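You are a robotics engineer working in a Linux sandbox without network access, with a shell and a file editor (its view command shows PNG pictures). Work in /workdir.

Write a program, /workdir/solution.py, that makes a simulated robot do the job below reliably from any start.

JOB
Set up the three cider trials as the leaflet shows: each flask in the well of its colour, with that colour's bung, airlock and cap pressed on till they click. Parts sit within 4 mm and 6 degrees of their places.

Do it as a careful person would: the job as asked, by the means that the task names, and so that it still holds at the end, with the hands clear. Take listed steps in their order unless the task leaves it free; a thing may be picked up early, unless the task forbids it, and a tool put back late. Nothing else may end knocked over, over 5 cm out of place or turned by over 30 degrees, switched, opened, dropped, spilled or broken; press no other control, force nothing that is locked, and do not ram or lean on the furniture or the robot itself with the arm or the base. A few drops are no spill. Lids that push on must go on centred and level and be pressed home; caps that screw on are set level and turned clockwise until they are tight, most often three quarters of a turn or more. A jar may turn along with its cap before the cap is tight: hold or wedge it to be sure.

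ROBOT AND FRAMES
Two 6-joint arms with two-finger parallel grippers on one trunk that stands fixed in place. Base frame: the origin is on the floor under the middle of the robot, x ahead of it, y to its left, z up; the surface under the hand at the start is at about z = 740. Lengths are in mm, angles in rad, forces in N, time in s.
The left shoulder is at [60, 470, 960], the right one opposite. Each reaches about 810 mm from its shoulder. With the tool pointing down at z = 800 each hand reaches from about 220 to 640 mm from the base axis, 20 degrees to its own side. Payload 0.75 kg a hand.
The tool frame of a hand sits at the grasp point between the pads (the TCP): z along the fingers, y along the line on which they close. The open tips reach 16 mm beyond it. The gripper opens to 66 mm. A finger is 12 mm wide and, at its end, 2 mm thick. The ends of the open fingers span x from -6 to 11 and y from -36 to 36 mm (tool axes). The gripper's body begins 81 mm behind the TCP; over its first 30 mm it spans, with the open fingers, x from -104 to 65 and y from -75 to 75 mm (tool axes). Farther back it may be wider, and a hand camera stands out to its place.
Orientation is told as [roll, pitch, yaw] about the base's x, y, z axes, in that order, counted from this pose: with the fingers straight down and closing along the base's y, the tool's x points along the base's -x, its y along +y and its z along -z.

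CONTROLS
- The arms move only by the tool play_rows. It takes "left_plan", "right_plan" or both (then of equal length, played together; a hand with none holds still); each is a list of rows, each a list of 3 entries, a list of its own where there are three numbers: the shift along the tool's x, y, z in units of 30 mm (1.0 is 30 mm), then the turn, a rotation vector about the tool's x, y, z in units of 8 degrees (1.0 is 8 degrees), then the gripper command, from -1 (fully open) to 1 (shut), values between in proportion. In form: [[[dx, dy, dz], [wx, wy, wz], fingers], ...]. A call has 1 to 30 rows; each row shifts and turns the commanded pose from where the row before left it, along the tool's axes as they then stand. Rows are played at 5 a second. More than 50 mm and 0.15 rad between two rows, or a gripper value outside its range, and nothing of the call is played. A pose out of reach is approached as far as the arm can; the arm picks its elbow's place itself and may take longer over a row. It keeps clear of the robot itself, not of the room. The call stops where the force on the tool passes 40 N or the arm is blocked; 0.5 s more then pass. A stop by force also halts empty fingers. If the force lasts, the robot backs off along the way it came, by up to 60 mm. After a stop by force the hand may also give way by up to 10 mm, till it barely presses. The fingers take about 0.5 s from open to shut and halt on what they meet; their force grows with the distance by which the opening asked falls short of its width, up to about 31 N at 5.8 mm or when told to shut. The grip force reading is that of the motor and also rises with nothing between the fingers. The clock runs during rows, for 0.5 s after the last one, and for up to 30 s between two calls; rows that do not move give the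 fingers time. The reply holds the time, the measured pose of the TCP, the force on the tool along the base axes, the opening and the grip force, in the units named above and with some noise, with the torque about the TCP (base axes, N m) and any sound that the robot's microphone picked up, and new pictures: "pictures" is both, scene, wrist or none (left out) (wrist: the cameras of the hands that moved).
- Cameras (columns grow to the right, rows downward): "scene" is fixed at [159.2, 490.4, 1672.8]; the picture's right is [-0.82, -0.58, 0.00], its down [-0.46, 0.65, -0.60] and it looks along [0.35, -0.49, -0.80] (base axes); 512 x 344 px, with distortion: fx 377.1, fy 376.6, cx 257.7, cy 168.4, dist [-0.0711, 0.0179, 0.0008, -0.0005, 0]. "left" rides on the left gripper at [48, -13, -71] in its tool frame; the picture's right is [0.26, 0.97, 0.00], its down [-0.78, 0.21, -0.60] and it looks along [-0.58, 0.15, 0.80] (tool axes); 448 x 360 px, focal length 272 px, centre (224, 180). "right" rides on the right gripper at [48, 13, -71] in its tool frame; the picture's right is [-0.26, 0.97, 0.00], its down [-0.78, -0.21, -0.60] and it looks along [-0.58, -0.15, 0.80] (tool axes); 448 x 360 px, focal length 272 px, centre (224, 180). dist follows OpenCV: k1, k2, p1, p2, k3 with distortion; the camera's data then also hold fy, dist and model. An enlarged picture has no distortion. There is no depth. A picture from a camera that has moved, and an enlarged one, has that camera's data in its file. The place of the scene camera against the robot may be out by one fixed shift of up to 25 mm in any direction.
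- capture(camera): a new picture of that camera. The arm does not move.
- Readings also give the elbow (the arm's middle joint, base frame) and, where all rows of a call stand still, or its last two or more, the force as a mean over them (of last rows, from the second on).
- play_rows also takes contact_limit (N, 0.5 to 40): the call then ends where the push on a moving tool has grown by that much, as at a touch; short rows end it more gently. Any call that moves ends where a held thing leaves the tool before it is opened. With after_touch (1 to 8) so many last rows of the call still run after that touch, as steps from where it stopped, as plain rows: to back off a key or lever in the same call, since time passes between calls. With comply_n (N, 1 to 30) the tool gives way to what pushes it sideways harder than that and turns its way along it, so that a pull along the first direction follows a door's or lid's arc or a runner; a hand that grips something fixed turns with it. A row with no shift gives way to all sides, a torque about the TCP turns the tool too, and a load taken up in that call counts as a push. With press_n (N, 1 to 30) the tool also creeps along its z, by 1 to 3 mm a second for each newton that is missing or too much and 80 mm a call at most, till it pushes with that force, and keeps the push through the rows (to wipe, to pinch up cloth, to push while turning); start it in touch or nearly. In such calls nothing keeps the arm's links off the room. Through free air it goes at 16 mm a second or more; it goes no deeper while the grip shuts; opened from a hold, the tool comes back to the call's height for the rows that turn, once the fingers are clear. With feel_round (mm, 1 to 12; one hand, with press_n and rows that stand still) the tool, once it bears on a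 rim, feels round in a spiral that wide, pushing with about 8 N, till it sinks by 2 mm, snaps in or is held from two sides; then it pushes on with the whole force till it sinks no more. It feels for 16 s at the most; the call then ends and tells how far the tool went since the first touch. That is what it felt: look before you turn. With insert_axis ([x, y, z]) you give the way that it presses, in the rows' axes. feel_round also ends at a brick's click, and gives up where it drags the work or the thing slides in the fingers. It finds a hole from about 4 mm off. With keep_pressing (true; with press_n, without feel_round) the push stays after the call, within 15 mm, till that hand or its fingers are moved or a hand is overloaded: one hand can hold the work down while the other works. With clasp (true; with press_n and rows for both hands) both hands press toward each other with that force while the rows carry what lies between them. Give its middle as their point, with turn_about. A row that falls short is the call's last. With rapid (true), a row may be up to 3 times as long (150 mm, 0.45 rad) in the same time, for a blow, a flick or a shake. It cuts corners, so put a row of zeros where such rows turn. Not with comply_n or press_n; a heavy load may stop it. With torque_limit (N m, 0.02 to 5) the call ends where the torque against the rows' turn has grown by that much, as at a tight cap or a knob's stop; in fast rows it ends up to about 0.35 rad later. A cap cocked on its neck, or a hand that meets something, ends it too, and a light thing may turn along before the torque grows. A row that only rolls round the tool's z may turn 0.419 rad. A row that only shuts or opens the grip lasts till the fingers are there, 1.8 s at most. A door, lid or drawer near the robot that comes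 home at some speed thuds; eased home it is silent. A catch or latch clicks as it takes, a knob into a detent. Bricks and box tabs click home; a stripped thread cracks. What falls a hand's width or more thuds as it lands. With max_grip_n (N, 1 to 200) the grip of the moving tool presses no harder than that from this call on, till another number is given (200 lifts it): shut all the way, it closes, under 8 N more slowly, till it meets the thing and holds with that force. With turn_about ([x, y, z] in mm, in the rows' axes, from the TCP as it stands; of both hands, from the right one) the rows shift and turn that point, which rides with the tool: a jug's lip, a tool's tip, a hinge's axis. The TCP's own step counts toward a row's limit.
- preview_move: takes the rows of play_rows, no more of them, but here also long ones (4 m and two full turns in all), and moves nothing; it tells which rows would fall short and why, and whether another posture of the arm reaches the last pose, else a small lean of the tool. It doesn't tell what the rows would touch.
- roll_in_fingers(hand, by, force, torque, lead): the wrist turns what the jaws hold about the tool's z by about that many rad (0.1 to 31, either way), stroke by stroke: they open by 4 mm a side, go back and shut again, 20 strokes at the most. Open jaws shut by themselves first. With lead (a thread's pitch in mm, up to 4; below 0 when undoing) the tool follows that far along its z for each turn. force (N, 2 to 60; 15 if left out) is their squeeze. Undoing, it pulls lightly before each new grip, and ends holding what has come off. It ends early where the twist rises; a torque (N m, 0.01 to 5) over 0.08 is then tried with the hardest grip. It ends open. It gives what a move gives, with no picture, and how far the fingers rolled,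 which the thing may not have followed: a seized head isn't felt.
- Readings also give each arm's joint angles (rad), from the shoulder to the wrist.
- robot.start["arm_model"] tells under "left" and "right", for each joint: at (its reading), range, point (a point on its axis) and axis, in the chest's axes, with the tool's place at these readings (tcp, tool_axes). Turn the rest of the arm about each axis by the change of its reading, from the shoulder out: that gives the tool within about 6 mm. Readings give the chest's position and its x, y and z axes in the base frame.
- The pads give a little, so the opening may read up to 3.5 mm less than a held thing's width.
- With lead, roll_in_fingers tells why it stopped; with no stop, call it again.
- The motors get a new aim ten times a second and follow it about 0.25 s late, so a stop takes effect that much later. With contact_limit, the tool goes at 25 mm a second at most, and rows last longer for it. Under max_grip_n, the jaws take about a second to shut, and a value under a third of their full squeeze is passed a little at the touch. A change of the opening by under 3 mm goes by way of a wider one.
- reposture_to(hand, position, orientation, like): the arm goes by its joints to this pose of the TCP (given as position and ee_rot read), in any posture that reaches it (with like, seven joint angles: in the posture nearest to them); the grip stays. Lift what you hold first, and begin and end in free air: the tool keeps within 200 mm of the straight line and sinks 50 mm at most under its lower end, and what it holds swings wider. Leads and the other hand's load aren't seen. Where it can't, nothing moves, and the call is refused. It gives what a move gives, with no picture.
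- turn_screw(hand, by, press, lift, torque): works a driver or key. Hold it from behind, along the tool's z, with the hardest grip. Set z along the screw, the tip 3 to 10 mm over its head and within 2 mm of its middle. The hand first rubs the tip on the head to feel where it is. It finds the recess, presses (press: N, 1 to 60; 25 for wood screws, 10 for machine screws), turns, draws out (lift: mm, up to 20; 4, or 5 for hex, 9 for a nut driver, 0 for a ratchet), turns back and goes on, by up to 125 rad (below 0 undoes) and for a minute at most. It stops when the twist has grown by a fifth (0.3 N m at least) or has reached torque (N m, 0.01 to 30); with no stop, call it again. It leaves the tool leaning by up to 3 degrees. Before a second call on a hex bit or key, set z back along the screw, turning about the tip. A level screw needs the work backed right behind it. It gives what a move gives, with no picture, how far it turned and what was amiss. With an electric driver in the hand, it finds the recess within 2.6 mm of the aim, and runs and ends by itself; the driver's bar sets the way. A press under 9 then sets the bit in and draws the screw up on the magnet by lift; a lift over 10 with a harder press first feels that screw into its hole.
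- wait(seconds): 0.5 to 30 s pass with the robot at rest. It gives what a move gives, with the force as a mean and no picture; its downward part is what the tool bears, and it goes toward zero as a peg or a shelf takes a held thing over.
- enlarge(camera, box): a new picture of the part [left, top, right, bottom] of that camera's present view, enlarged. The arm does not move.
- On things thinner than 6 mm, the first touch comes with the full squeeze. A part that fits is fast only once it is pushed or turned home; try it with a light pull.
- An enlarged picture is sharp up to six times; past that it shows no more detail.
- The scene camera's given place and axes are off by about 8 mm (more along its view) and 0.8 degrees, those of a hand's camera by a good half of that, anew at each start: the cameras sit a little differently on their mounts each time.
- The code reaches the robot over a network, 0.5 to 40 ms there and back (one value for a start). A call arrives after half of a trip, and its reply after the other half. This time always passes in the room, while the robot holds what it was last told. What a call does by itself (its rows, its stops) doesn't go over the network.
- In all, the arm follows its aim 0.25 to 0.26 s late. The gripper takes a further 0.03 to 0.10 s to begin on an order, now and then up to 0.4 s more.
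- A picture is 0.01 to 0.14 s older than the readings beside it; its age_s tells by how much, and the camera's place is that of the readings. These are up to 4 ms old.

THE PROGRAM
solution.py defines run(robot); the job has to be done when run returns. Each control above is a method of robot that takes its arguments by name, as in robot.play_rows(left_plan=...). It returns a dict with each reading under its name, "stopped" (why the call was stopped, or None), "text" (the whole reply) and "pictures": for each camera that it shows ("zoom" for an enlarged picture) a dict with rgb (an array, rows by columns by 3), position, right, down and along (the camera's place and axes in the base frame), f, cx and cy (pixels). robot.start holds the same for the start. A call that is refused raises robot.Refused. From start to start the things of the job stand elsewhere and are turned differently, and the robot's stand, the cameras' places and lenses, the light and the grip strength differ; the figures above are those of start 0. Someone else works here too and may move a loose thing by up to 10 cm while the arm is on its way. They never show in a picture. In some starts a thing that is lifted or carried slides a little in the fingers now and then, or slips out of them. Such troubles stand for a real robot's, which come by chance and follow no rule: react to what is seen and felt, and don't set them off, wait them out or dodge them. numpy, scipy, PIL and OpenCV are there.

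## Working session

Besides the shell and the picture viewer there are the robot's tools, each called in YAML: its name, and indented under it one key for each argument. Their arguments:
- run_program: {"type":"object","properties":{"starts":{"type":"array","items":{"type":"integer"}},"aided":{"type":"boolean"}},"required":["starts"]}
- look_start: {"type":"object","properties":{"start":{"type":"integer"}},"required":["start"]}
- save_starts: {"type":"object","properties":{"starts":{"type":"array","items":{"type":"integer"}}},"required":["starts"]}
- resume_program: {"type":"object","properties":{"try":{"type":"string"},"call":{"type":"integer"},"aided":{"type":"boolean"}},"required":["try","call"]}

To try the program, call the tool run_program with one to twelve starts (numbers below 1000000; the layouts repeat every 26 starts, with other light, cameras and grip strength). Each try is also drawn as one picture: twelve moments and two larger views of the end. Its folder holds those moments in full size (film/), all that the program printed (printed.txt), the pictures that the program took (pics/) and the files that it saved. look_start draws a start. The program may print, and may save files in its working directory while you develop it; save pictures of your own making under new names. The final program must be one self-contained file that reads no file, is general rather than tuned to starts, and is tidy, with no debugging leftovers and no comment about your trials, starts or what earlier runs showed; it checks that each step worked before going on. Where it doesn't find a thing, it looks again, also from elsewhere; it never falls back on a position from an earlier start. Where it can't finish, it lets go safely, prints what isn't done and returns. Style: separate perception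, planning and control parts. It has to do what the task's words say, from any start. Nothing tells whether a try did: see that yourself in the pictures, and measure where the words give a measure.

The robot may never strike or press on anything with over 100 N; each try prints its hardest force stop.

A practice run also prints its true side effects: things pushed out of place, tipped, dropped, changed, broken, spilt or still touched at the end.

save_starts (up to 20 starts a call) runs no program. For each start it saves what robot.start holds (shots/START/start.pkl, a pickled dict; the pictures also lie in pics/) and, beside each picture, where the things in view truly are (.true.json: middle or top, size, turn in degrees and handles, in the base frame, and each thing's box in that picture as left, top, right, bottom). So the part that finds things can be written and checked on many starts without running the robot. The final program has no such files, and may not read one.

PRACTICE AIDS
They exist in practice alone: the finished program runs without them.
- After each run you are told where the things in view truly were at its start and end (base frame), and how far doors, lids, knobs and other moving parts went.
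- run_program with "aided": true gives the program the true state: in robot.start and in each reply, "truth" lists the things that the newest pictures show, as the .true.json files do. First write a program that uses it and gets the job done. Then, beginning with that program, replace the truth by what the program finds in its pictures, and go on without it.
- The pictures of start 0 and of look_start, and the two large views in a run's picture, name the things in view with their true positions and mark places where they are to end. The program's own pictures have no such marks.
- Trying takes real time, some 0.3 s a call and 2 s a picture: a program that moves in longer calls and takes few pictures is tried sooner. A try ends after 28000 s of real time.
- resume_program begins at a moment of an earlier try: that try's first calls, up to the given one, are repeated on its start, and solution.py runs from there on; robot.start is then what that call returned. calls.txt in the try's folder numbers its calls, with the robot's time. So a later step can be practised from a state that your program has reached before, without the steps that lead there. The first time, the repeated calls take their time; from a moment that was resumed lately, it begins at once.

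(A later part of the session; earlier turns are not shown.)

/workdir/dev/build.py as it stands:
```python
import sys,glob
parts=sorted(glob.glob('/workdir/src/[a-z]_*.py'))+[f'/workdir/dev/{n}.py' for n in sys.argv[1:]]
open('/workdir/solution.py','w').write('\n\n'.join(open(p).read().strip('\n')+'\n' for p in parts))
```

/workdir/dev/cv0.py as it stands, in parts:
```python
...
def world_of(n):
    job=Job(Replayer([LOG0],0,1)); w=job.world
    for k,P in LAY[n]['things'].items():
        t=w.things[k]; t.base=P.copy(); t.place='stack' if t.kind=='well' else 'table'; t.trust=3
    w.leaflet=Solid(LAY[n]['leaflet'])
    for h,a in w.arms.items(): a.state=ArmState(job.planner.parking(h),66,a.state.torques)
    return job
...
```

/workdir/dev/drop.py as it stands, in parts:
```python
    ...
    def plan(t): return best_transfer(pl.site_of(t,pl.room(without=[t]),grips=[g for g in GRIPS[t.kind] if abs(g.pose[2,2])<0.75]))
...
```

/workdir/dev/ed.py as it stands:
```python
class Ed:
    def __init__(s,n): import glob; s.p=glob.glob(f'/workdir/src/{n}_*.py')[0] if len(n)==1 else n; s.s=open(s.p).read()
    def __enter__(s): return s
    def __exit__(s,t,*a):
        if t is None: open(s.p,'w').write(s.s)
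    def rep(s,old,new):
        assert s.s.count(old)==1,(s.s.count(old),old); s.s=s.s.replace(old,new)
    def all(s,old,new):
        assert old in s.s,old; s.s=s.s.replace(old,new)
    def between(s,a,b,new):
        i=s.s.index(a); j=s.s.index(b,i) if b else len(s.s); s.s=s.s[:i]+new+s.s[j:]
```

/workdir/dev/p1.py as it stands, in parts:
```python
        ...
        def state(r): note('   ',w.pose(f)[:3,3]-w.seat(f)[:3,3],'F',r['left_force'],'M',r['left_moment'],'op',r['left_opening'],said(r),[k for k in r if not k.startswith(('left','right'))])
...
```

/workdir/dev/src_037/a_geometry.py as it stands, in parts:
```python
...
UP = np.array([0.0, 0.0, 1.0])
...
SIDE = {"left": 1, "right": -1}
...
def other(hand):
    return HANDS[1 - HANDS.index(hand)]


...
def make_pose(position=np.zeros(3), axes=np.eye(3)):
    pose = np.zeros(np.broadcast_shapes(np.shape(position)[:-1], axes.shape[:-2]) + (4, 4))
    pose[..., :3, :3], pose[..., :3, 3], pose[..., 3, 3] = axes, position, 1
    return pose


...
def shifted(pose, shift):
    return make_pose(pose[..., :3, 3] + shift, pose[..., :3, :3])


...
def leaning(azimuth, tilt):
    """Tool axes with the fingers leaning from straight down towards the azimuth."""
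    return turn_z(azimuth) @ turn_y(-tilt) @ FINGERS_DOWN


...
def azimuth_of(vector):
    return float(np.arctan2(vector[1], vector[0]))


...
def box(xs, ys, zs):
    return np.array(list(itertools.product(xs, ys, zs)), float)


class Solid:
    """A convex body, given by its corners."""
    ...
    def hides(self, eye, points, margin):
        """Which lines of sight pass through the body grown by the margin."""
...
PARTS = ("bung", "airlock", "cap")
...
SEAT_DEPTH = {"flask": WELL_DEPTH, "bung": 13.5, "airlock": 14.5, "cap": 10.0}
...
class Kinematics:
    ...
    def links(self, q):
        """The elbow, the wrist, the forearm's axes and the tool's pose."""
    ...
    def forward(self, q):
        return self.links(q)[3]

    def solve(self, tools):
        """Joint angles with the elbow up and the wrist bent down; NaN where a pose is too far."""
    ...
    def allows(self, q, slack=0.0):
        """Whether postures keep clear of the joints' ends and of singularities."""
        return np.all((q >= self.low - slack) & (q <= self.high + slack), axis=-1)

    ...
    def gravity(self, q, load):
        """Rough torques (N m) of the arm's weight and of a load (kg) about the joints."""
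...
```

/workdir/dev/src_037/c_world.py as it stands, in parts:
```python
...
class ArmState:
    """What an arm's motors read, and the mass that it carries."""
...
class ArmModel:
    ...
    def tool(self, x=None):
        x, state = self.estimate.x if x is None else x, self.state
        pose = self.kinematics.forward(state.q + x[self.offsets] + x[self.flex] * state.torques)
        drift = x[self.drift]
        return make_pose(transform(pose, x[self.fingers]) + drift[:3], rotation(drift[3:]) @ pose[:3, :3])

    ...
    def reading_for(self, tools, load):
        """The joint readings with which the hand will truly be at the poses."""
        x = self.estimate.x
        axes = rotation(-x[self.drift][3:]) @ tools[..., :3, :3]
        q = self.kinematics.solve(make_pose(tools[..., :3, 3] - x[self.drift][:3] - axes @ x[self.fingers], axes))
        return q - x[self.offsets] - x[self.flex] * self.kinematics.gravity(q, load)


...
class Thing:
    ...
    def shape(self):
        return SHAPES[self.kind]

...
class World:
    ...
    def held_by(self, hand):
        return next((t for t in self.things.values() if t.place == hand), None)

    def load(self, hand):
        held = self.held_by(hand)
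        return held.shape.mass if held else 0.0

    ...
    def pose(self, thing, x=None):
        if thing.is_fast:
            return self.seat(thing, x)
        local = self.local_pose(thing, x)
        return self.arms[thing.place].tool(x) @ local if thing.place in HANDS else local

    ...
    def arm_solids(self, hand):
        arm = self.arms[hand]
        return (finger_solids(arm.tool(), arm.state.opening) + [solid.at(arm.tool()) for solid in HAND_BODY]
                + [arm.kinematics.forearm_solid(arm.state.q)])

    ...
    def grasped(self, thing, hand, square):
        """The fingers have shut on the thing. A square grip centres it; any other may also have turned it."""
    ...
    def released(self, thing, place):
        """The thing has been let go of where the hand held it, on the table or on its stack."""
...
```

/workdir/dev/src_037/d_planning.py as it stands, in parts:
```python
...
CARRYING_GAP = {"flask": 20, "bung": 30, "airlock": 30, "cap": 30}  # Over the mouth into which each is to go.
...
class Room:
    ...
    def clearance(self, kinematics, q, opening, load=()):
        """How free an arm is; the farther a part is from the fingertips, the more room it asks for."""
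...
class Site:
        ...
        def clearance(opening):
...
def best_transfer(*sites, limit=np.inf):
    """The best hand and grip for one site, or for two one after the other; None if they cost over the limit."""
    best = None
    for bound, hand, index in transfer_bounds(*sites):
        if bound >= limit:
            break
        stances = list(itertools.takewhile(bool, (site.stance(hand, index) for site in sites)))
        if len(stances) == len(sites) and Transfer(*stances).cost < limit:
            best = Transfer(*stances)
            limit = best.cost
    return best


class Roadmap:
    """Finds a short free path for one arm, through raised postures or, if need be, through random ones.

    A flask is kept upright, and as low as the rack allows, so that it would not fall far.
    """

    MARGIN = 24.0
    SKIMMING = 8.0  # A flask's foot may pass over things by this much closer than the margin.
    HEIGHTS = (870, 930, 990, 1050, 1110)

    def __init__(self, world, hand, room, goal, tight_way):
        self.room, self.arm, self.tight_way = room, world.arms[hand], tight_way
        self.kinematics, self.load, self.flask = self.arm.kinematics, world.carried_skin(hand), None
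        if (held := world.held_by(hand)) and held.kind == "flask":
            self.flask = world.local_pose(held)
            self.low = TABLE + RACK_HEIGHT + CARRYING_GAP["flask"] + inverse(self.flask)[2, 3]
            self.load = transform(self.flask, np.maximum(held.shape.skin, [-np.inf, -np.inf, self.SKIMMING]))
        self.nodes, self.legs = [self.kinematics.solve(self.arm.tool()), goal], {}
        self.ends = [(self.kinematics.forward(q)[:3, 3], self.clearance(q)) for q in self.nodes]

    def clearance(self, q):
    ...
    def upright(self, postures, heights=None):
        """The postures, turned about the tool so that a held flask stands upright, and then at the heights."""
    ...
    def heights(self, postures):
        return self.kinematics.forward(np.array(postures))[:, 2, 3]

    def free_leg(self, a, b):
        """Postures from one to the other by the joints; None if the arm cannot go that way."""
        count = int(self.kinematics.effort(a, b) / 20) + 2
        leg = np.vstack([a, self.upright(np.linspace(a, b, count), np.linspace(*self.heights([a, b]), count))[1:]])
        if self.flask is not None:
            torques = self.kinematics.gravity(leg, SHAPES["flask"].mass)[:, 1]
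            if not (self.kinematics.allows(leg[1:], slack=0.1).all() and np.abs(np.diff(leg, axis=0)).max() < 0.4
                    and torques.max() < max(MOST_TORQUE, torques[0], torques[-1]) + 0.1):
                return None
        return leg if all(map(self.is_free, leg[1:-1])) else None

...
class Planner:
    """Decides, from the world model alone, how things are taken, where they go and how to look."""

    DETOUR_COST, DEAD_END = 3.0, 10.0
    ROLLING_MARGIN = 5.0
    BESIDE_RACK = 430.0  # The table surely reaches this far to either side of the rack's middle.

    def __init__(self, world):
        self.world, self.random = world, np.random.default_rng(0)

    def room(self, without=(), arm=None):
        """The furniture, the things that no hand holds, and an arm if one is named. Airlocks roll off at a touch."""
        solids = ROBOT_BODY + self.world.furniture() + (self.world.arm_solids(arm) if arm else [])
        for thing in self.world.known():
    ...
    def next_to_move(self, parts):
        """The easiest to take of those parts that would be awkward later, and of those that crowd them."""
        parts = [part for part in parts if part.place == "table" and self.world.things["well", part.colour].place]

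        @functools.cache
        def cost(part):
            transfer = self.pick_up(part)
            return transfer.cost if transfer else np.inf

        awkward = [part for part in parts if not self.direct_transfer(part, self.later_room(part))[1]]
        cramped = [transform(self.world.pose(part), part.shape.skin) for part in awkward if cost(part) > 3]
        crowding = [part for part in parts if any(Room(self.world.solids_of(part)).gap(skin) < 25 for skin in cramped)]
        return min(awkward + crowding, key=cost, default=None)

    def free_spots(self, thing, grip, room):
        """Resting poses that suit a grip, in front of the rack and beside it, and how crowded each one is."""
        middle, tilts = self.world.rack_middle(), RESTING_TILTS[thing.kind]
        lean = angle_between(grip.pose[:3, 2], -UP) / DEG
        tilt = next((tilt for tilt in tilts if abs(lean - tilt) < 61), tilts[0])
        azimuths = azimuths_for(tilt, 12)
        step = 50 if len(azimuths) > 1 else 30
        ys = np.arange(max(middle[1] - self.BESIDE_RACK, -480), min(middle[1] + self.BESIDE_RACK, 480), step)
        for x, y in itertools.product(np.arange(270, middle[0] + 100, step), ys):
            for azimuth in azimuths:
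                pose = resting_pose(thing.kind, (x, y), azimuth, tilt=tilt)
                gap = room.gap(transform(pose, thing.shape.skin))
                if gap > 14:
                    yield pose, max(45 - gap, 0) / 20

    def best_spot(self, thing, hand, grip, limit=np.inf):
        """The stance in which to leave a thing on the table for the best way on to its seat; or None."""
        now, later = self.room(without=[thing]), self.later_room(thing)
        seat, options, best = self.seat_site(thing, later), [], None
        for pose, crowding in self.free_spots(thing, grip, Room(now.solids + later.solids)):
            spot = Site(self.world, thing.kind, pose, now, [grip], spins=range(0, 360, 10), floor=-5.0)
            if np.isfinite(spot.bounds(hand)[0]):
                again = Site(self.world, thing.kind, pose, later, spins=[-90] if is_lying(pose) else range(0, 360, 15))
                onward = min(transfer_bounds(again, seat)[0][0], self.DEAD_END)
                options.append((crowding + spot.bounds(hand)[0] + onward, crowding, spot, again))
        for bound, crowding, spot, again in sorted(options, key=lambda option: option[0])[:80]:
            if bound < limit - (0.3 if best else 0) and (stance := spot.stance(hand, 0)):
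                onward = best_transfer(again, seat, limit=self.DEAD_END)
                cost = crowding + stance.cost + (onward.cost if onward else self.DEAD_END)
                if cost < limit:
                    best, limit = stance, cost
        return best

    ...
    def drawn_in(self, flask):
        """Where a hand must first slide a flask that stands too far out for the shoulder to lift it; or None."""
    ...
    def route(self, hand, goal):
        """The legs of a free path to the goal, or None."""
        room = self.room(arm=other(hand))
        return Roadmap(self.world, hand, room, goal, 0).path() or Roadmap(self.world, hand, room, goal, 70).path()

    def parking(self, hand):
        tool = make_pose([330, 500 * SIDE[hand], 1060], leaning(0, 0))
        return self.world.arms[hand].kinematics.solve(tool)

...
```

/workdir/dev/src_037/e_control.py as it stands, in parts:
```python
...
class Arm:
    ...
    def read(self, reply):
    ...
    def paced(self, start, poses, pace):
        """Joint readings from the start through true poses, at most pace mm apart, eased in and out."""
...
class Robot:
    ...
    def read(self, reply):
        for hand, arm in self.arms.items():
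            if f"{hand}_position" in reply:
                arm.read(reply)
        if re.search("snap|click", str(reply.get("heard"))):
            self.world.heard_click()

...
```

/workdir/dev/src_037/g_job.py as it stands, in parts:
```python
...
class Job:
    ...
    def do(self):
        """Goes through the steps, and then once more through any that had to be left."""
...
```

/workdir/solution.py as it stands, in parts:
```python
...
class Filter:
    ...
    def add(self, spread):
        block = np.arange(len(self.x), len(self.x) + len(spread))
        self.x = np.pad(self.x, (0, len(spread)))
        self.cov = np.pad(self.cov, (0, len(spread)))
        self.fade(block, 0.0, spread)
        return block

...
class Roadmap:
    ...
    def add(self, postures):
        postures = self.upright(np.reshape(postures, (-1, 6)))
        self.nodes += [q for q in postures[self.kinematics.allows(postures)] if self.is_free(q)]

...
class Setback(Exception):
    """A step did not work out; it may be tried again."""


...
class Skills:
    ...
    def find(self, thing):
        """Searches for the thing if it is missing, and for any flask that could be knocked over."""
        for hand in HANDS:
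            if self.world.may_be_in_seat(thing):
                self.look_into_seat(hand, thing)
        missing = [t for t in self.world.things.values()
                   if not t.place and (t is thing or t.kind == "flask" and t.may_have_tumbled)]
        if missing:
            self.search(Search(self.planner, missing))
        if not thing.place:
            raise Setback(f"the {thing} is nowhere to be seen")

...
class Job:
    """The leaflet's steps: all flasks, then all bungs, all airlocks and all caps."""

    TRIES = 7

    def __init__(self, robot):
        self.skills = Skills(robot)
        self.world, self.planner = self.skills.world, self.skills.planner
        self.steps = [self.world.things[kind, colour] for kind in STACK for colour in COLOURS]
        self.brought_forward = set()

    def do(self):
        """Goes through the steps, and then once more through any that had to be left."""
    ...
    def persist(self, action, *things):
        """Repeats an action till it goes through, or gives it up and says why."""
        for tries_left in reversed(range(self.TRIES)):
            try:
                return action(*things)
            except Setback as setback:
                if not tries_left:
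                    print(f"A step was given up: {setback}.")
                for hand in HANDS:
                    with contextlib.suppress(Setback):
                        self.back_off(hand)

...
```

View /workdir/dev/m.png

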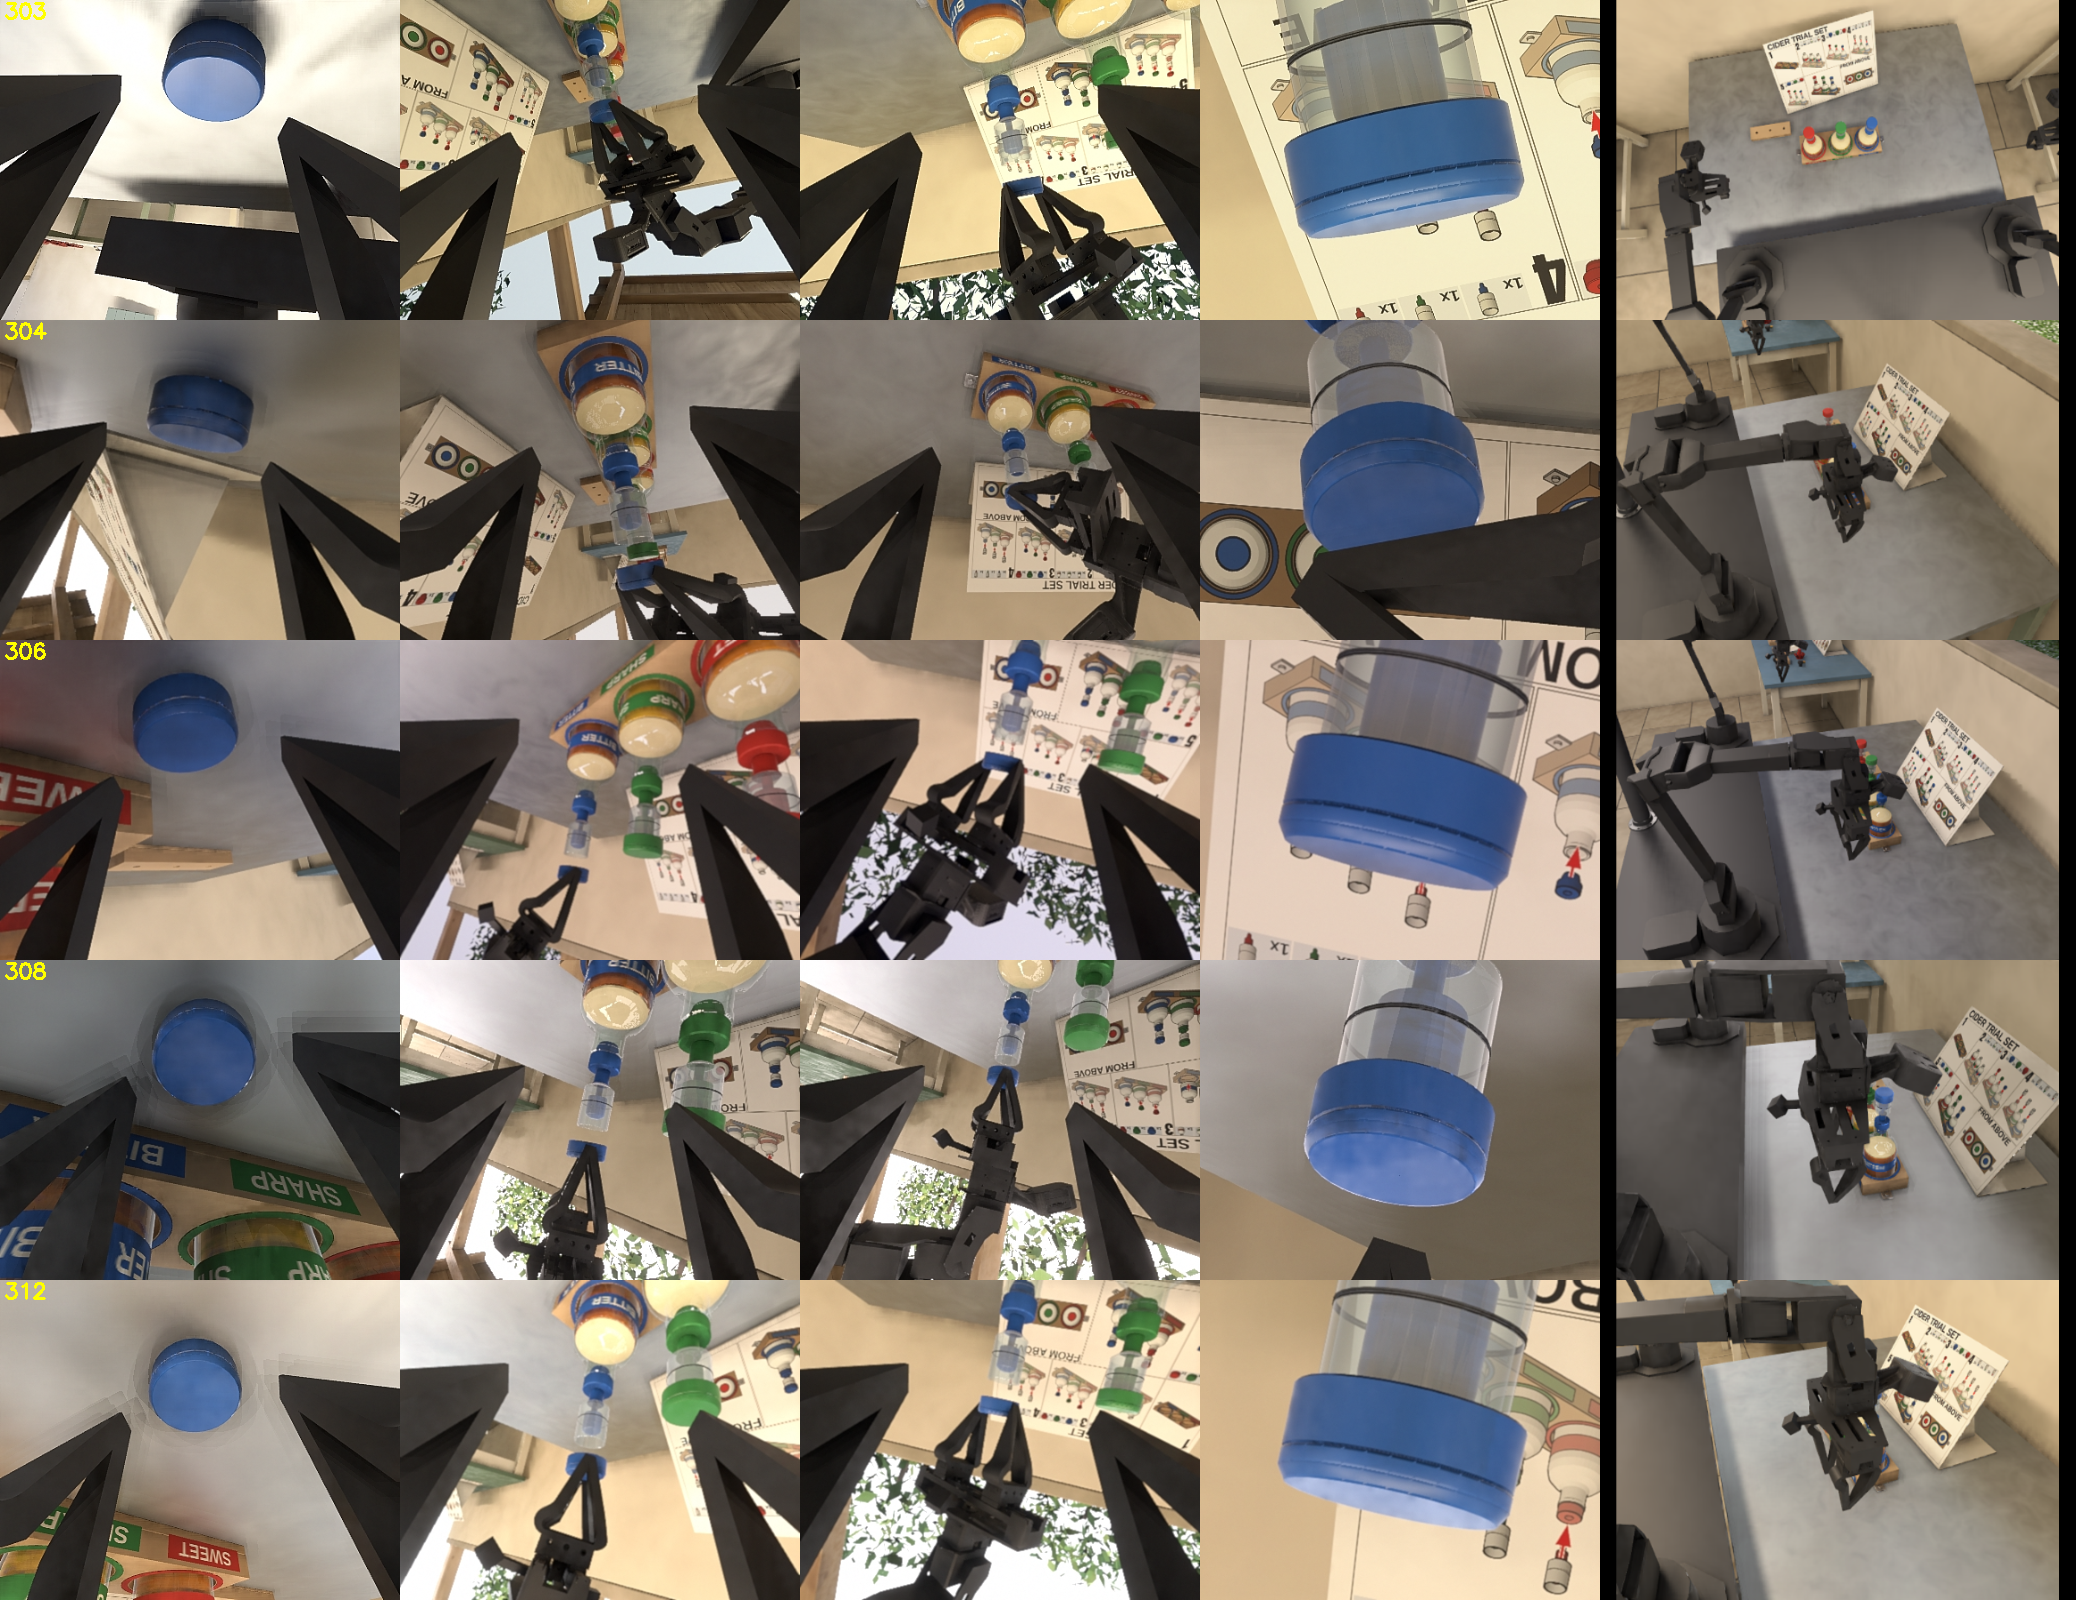

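```bash
cd /workdir; cat > dev/pk.py <<'E'
__name__='x'
exec(open('/workdir/dev/cv0.py').read())
T=pickle.load(open('/workdir/dev/truth26.pkl','rb')); cams={}
for n in range(26):
    st=pickle.load(open(f'/workdir/shots/{n}/start.pkl','rb')); cams[n]=np.array(st['pictures']['scene']['position'])
print(np.array(list(cams.values())).round().tolist())
job=world_of(0); w=job.world
for P in ((330,500,1060),(250,470,1060),(200,470,1060),(200,620,1060),(130,700,1060),(60,720,1060),(300,650,1060),(280,470,950),(280,640,930),(260,680,900),(250,560,920)):
    hid=[]
    for h,a in w.arms.items():
        p=np.array(P)*[1,SIDE[h],1]; az=azimuth_of(p-a.kinematics.shoulder); q=a.kinematics.solve(make_pose(p,leaning(az,0))); a.state=ArmState(q,66,a.state.torques)
    sol=[]
    for h,a in w.arms.items():
        sol+=w.arm_solids(h); e=a.kinematics.links(a.state.q)[0]; sol.append(Solid(np.vstack([box((-35,35),(-35,35),(-35,35))+c for c in (e,a.kinematics.shoulder)])))
    for n in range(26):
        sx,sy=T[n]['airlock stand']['centre'][:2]; pts=np.array([[sx-100,sy-175-110*k,z] for k in range(3) for z in (815,881,919,955)],float)
        hid.append(np.any([s.hides(cams[n],pts,10) for s in sol],axis=0).sum())
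    print(P,a.kinematics.allows(q),q,np.count_nonzero(hid),sum(hid),round(job.planner.room().clearance(a.kinematics,q,66)))
E
python dev/pk.py
```

```text
[[159.0, 490.0, 1673.0], [-310.0, 1157.0, 1846.0], [183.0, 660.0, 1934.0], [113.0, -412.0, 1651.0], [-536.0, -902.0, 1953.0], [18.0, 812.0, 2271.0], [271.0, -692.0, 1554.0], [-459.0, 1098.0, 1897.0], [296.0, 870.0, 1532.0], [349.0, 816.0, 1404.0], [-359.0, -710.0, 2247.0], [91.0, -802.0, 1452.0], [-316.0, 566.0, 1480.0], [180.0, 1167.0, 1896.0], [145.0, -830.0, 1415.0], [-130.0, -830.0, 2168.0], [-207.0, -1094.0, 1604.0], [108.0, 715.0, 1600.0], [197.0, 753.0, 1419.0], [-626.0, -654.0, 2028.0], [123.0, -695.0, 1476.0], [71.0, -736.0, 1857.0], [-14.0, 1035.0, 2059.0], [134.0, 776.0, 1346.0], [216.0, -769.0, 1361.0], [-97.0, -660.0, 1895.0]]
(330, 500, 1060) True [-0.11 -0.29  1.88  0.    1.56  0.  ] 14 120 56
(250, 470, 1060) True [-0.   -0.56  2.09  0.    1.62  0.  ] 11 96 56
(200, 470, 1060) True [-0.   -0.74  2.18  0.    1.7  -0.  ] 10 56 36
(200, 620, 1060) True [-0.82 -0.51  2.05  0.    1.6   0.  ] 8 61 56
(130, 700, 1060) True [-1.28 -0.39  1.96  0.    1.57 -0.  ] 5 35 56
(60, 720, 1060) True [-1.57 -0.36  1.94  0.    1.56 -0.  ] 3 17 56
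(300, 650, 1060) True [-0.64 -0.2   1.79  0.    1.55  0.  ] 10 82 56
(280, 470, 950) True [-0.   -0.39  2.34  0.    1.19 -0.  ] 11 53 56
(280, 640, 930) True [-0.66 -0.16  2.2   0.    1.1   0.  ] 8 37 56
(260, 680, 900) True [-0.81 -0.07  2.22  0.    0.99 -0.  ] 5 23 47
(250, 560, 920) True [-0.44 -0.37  2.44  0.    1.08 -0.  ] 5 19 23
```

```bash
cd /workdir; cat > dev/ws.py <<'E'
# whole job, planner only
__name__='x'
exec(open('/workdir/dev/cv0.py').read())
from scipy.stats import norm as N
def simulate(n):
    job=world_of(n); w,pl,sk=job.world,job.planner,job.skills; out=[]; acc=dict(t=0,risk=0,cost=0,relays=0,top=[])
    def put(h,tool,load,op): a=w.arms[h]; q=a.reading_for(tool,load); a.state=ArmState(q,op,a.kinematics.gravity(q,load))
    def park(h): a=w.arms[h]; a.state=ArmState(pl.parking(h),66,a.state.torques)
    def approach(t,plan): return plan(t)
    def take(t,st):
        park(other(st.hand)); put(st.hand,st.tool,0,st.grip.widths[0]-2); w.grasped(t,st.hand,st.grip.square); acc['cost']+=st.cost
        d=pl.drawn_in(t) if t.kind=='flask' else None
        put(st.hand,shifted(w.arms[st.hand].tool() if d is None else d,45*UP),t.shape.mass,st.grip.widths[0]-2)
    def carry(t,st,H):
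        a=w.arms[st.hand]; path=pl.route(st.hand,a.kinematics.solve(shifted(st.tool,UP*H))); acc['cost']+=st.cost
        if path is None: out.append('NOPATH'); return
        Q=[a.state.q]
        for leg in path: Q+=sk.arms[st.hand].paced(Q[-1],a.kinematics.forward(leg[1:]),30)
        P=a.kinematics.forward(np.array(Q))[:,:3,3]
        if t.kind!='flask': acc['t']+=len(P); acc['risk']+=N.cdf(-(P[:,0]-190)/(60+0.35*(P[:,2]-756))).sum(); acc['top'].append(P[:,2].max()-max(P[0,2],P[-1,2]))
        put(st.hand,st.tool,t.shape.mass,a.state.opening)
    def set_down(t,st):
        carry(t,st,40); w.released(t,'table'); park(st.hand); acc['relays']+=1; out.append(f'{t.colour[0]}{t.kind[0]}{w.pose(t)[:2,3].round().astype(int).tolist()}')
    def put_home(t,st):
        carry(t,st,SEAT_DEPTH[t.kind]+CARRYING_GAP[t.kind]); t.clicked=t.kind!='flask'; w.released(t,'stack'); park(st.hand)
    sk.approach,sk.take,sk.set_down,sk.put_home,sk.survey=approach,take,set_down,put_home,lambda:None; job.back_off=lambda h:None
    t0=time.time(); job.do()
    print(n,f"rows {acc['t']} risk {acc['risk']:.1f} cost {acc['cost']:.1f} relays {acc['relays']} over {np.sum(acc['top']):.0f} {time.time()-t0:.0f}s",' '.join(out),[str(t) for t in job.steps if t.place!='stack'] or '',flush=True)
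for n in sys.argv[1:]: simulate(int(n))
E
python - <<'E'
exec(open('/workdir/dev/ed.py').read())
with Ed('d') as e:
    e.rep('''    A flask is kept upright, and as low as the rack allows, so that it would not fall far.
''','''    What the hand holds is kept low, so that it would not fall far, and a flask is kept upright.
''')
    e.rep('''        self.ends = [(self.kinematics.forward(q)[:3, 3], self.clearance(q)) for q in self.nodes]
''','''        self.ends = [(self.kinematics.forward(q)[:3, 3], self.clearance(q)) for q in self.nodes]
''')
    e.rep('''        if self.flask is not None:
            rises = (self.heights(nodes) - self.low).clip(0)
''','''        if len(self.load):
            rises = (self.heights(nodes) - self.low).clip(0)
''')
    e.rep('''        if (held := world.held_by(hand)) and held.kind == "flask":
''','''        self.low = self.arm.tool()[2, 3]
        if (held := world.held_by(hand)) and held.kind == "flask":
''')
    e.rep('''        """Resting poses that suit a grip, in front of the rack and beside it, and how crowded each one is."""''','''        """Resting poses that suit a grip, in front of the rack and beside it, and how awkward each one is:
        crowded, or so near the table's edge that a part which slipped on its way could roll off."""''')
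    e.rep('''yield pose, max(45 - gap, 0) / 20''','''yield pose, max(45 - gap, 0) / 20 + max(self.CLEAR_OF_EDGE - x, 0) / 80 * (thing.kind in PARTS)''')
    e.rep('''    BESIDE_RACK = 430.0 ''','''    CLEAR_OF_EDGE = 400.0
    BESIDE_RACK = 430.0 ''')
    e.between('        for pose, crowding in self.free_spots','        return best\n\n    def put_away',e.s[e.s.index('        for pose, crowding in self.free_spots'):e.s.index('        return best\n\n    def put_away')].replace('crowding','penalty'))
E
export OMP_NUM_THREADS=1; (SRC=dev/src_037 timeout 560 python dev/ws.py 5 6 7 9 12 16 20 23 > dev/o1.txt 2>&1 & timeout 560 python dev/ws.py 5 6 7 9 12 16 20 23 > dev/o2.txt 2>&1; wait); cat dev/o1.txt; echo; cat dev/o2.txt
```

```text
5 rows 351 risk 9.1 cost 16.1 relays 6 over 503 24s bb[360, 0] ba[320, 220] bc[360, -90] ga[320, 320] gc[300, 60] ra[420, 220] 
6 rows 330 risk 6.6 cost 18.4 relays 4 over 691 15s bc[300, -60] ba[370, 220] ga[270, -330] rf[270, -150] 
7 rows 348 risk 7.7 cost 18.2 relays 5 over 697 71s bb[360, 0] gc[300, -150] ba[370, 220] ra[320, -230] ga[320, 320] 
9 rows 333 risk 7.7 cost 36.2 relays 5 over 880 108s ga[270, 370] ra[320, 220] bc[270, 50] ba[470, 420] rf[270, -190] 
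12 rows 281 risk 5.1 cost 20.1 relays 4 over 426 72s gb[330, 0] ba[320, -230] ra[320, 270] ga[270, -180] 
16 rows 315 risk 8.8 cost 22.1 relays 4 over 562 49s bc[270, 0] gb[390, -120] ba[520, -480] ra[320, 220] 
20 rows 316 risk 7.6 cost 18.2 relays 5 over 546 47s bb[330, -30] ga[320, 220] ba[270, -180] ra[320, 320] rf[270, 60] 
23 rows 227 risk 6.2 cost 13.3 relays 2 over 173 11s ga[320, 221] rf[270, -69] 

5 rows 371 risk 8.0 cost 16.5 relays 6 over 682 24s bb[360, 0] ba[370, 220] bc[360, -90] ga[420, 320] gc[510, -480] ra[470, 220] 
6 rows 334 risk 5.2 cost 18.0 relays 4 over 567 15s bc[420, 90] ba[420, 170] ga[420, -480] rf[270, -90] 
7 rows 352 risk 5.4 cost 19.2 relays 5 over 691 67s bb[360, 0] gc[360, 120] ba[320, -130] ra[470, -480] ga[420, 220] 
9 rows 363 risk 5.4 cost 33.6 relays 5 over 597 114s ga[470, 420] ra[370, 220] bc[390, 80] ba[420, 270] rf[270, 50] 
12 rows 288 risk 3.0 cost 20.6 relays 4 over 366 76s gb[390, 0] ba[370, -480] ra[370, 220] ga[370, -230] 
16 rows 340 risk 7.1 cost 23.3 relays 4 over 398 49s bc[540, -480] gb[390, -120] ba[370, -380] ra[520, 170] 
20 rows 304 risk 3.4 cost 19.2 relays 5 over 373 43s bb[330, -30] ga[420, 270] ba[370, 120] ra[520, 270] rf[270, -120] 
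23 rows 240 risk 5.7 cost 13.6 relays 2 over 233 14s ga[420, -429] rf[270, -69] 
```

```bash
cd /workdir; python - <<'E'
exec(open('/workdir/dev/ed.py').read())
with Ed('e') as e:
    e.rep('''    """A step did not work out; it may be tried again."""
''','''    """A step did not work out; it may be tried again. The weight is what that costs of the job's patience."""

    def __init__(self, reason, weight=1):
        super().__init__(reason)
        self.weight = weight
''')
with Ed('f') as e:
    e.rep('''raise Setback(f"the {thing} is nowhere to be seen")''','''raise Setback(f"the {thing} is nowhere to be seen", weight=4)''')
with Ed('g') as e:
    e.rep('    TRIES = 7\n','    PATIENCE = 8\n')
    e.rep('''        for tries_left in reversed(range(self.TRIES)):
            try:
                return action(*things)
            except Setback as setback:
                if not tries_left:
''','''        patience = self.PATIENCE
        while patience > 0:
            try:
                return action(*things)
            except Setback as setback:
                patience -= setback.weight
                if patience <= 0:
''')
E
cat > dev/unused.py <<'E'
import ast,re,collections
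s=open('/workdir/solution.py').read(); t=ast.parse(s); words=collections.Counter(re.findall(r'\w+',s)); names=set()
for n in ast.walk(t):
    if isinstance(n,(ast.FunctionDef,ast.ClassDef)): names.add(n.name)
    elif isinstance(n,ast.Name) and isinstance(n.ctx,ast.Store): names.add(n.id)
    elif isinstance(n,ast.Attribute) and isinstance(n.ctx,ast.Store): names.add(n.attr)
    elif isinstance(n,ast.arg): names.add(n.arg)
    elif isinstance(n,ast.alias): names.add((n.asname or n.name).split('.')[0])
print('once:',sorted(n for n in names if words[n]<2))
for f in ast.walk(t):
    if isinstance(f,ast.FunctionDef):
        st={n.id for n in ast.walk(f) if isinstance(n,ast.Name) and isinstance(n.ctx,ast.Store)}|{a.arg for a in f.args.args}; ld={n.id for n in ast.walk(f) if isinstance(n,ast.Name) and isinstance(n.ctx,ast.Load)}
        if st-ld-{'_','self'}: print(f.name,st-ld-{'_','self'})
print('long:',[i+1 for i,l in enumerate(s.split('\n')) if len(l)>120])
E
python dev/build.py; python dev/unused.py; diff dev/final_037.py solution.py
```

```text
once: ['__str__']
long: []
1619c1619
<     A flask is kept upright, and as low as the rack allows, so that it would not fall far.
---
>     What the hand holds is kept low, so that it would not fall far, and a flask is kept upright.
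1628a1629
>         self.low = self.arm.tool()[2, 3]
1694c1695
<         if self.flask is not None:
---
>         if len(self.load):
1733a1735
>     CLEAR_OF_EDGE = 400.0
1815c1817,1818
<         """Resting poses that suit a grip, in front of the rack and beside it, and how crowded each one is."""
---
>         """Resting poses that suit a grip, in front of the rack and beside it, and how awkward each one is:
>         crowded, or so near the table's edge that a part which slipped on its way could roll off."""
1827c1830
<                     yield pose, max(45 - gap, 0) / 20
---
>                     yield pose, max(45 - gap, 0) / 20 + max(self.CLEAR_OF_EDGE - x, 0) / 80 * (thing.kind in PARTS)
1833c1836
<         for pose, crowding in self.free_spots(thing, grip, Room(now.solids + later.solids)):
---
>         for pose, penalty in self.free_spots(thing, grip, Room(now.solids + later.solids)):
1838,1839c1841,1842
<                 options.append((crowding + spot.bounds(hand)[0] + onward, crowding, spot, again))
<         for bound, crowding, spot, again in sorted(options, key=lambda option: option[0])[:80]:
---
>                 options.append((penalty + spot.bounds(hand)[0] + onward, penalty, spot, again))
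>         for bound, penalty, spot, again in sorted(options, key=lambda option: option[0])[:80]:
1842c1845
<                 cost = crowding + stance.cost + (onward.cost if onward else self.DEAD_END)
---
>                 cost = penalty + stance.cost + (onward.cost if onward else self.DEAD_END)
2058c2061,2065
<     """A step did not work out; it may be tried again."""
---
>     """A step did not work out; it may be tried again. The weight is what that costs of the job's patience."""
> 
>     def __init__(self, reason, weight=1):
>         super().__init__(reason)
>         self.weight = weight
2419c2426
<             raise Setback(f"the {thing} is nowhere to be seen")
---
>             raise Setback(f"the {thing} is nowhere to be seen", weight=4)
2624c2631
<     TRIES = 7
---
>     PATIENCE = 8
2649c2656,2657
<         for tries_left in reversed(range(self.TRIES)):
---
>         patience = self.PATIENCE
>         while patience > 0:
2653c2661,2662
<                 if not tries_left:
---
>                 patience -= setback.weight
>                 if patience <= 0:
```

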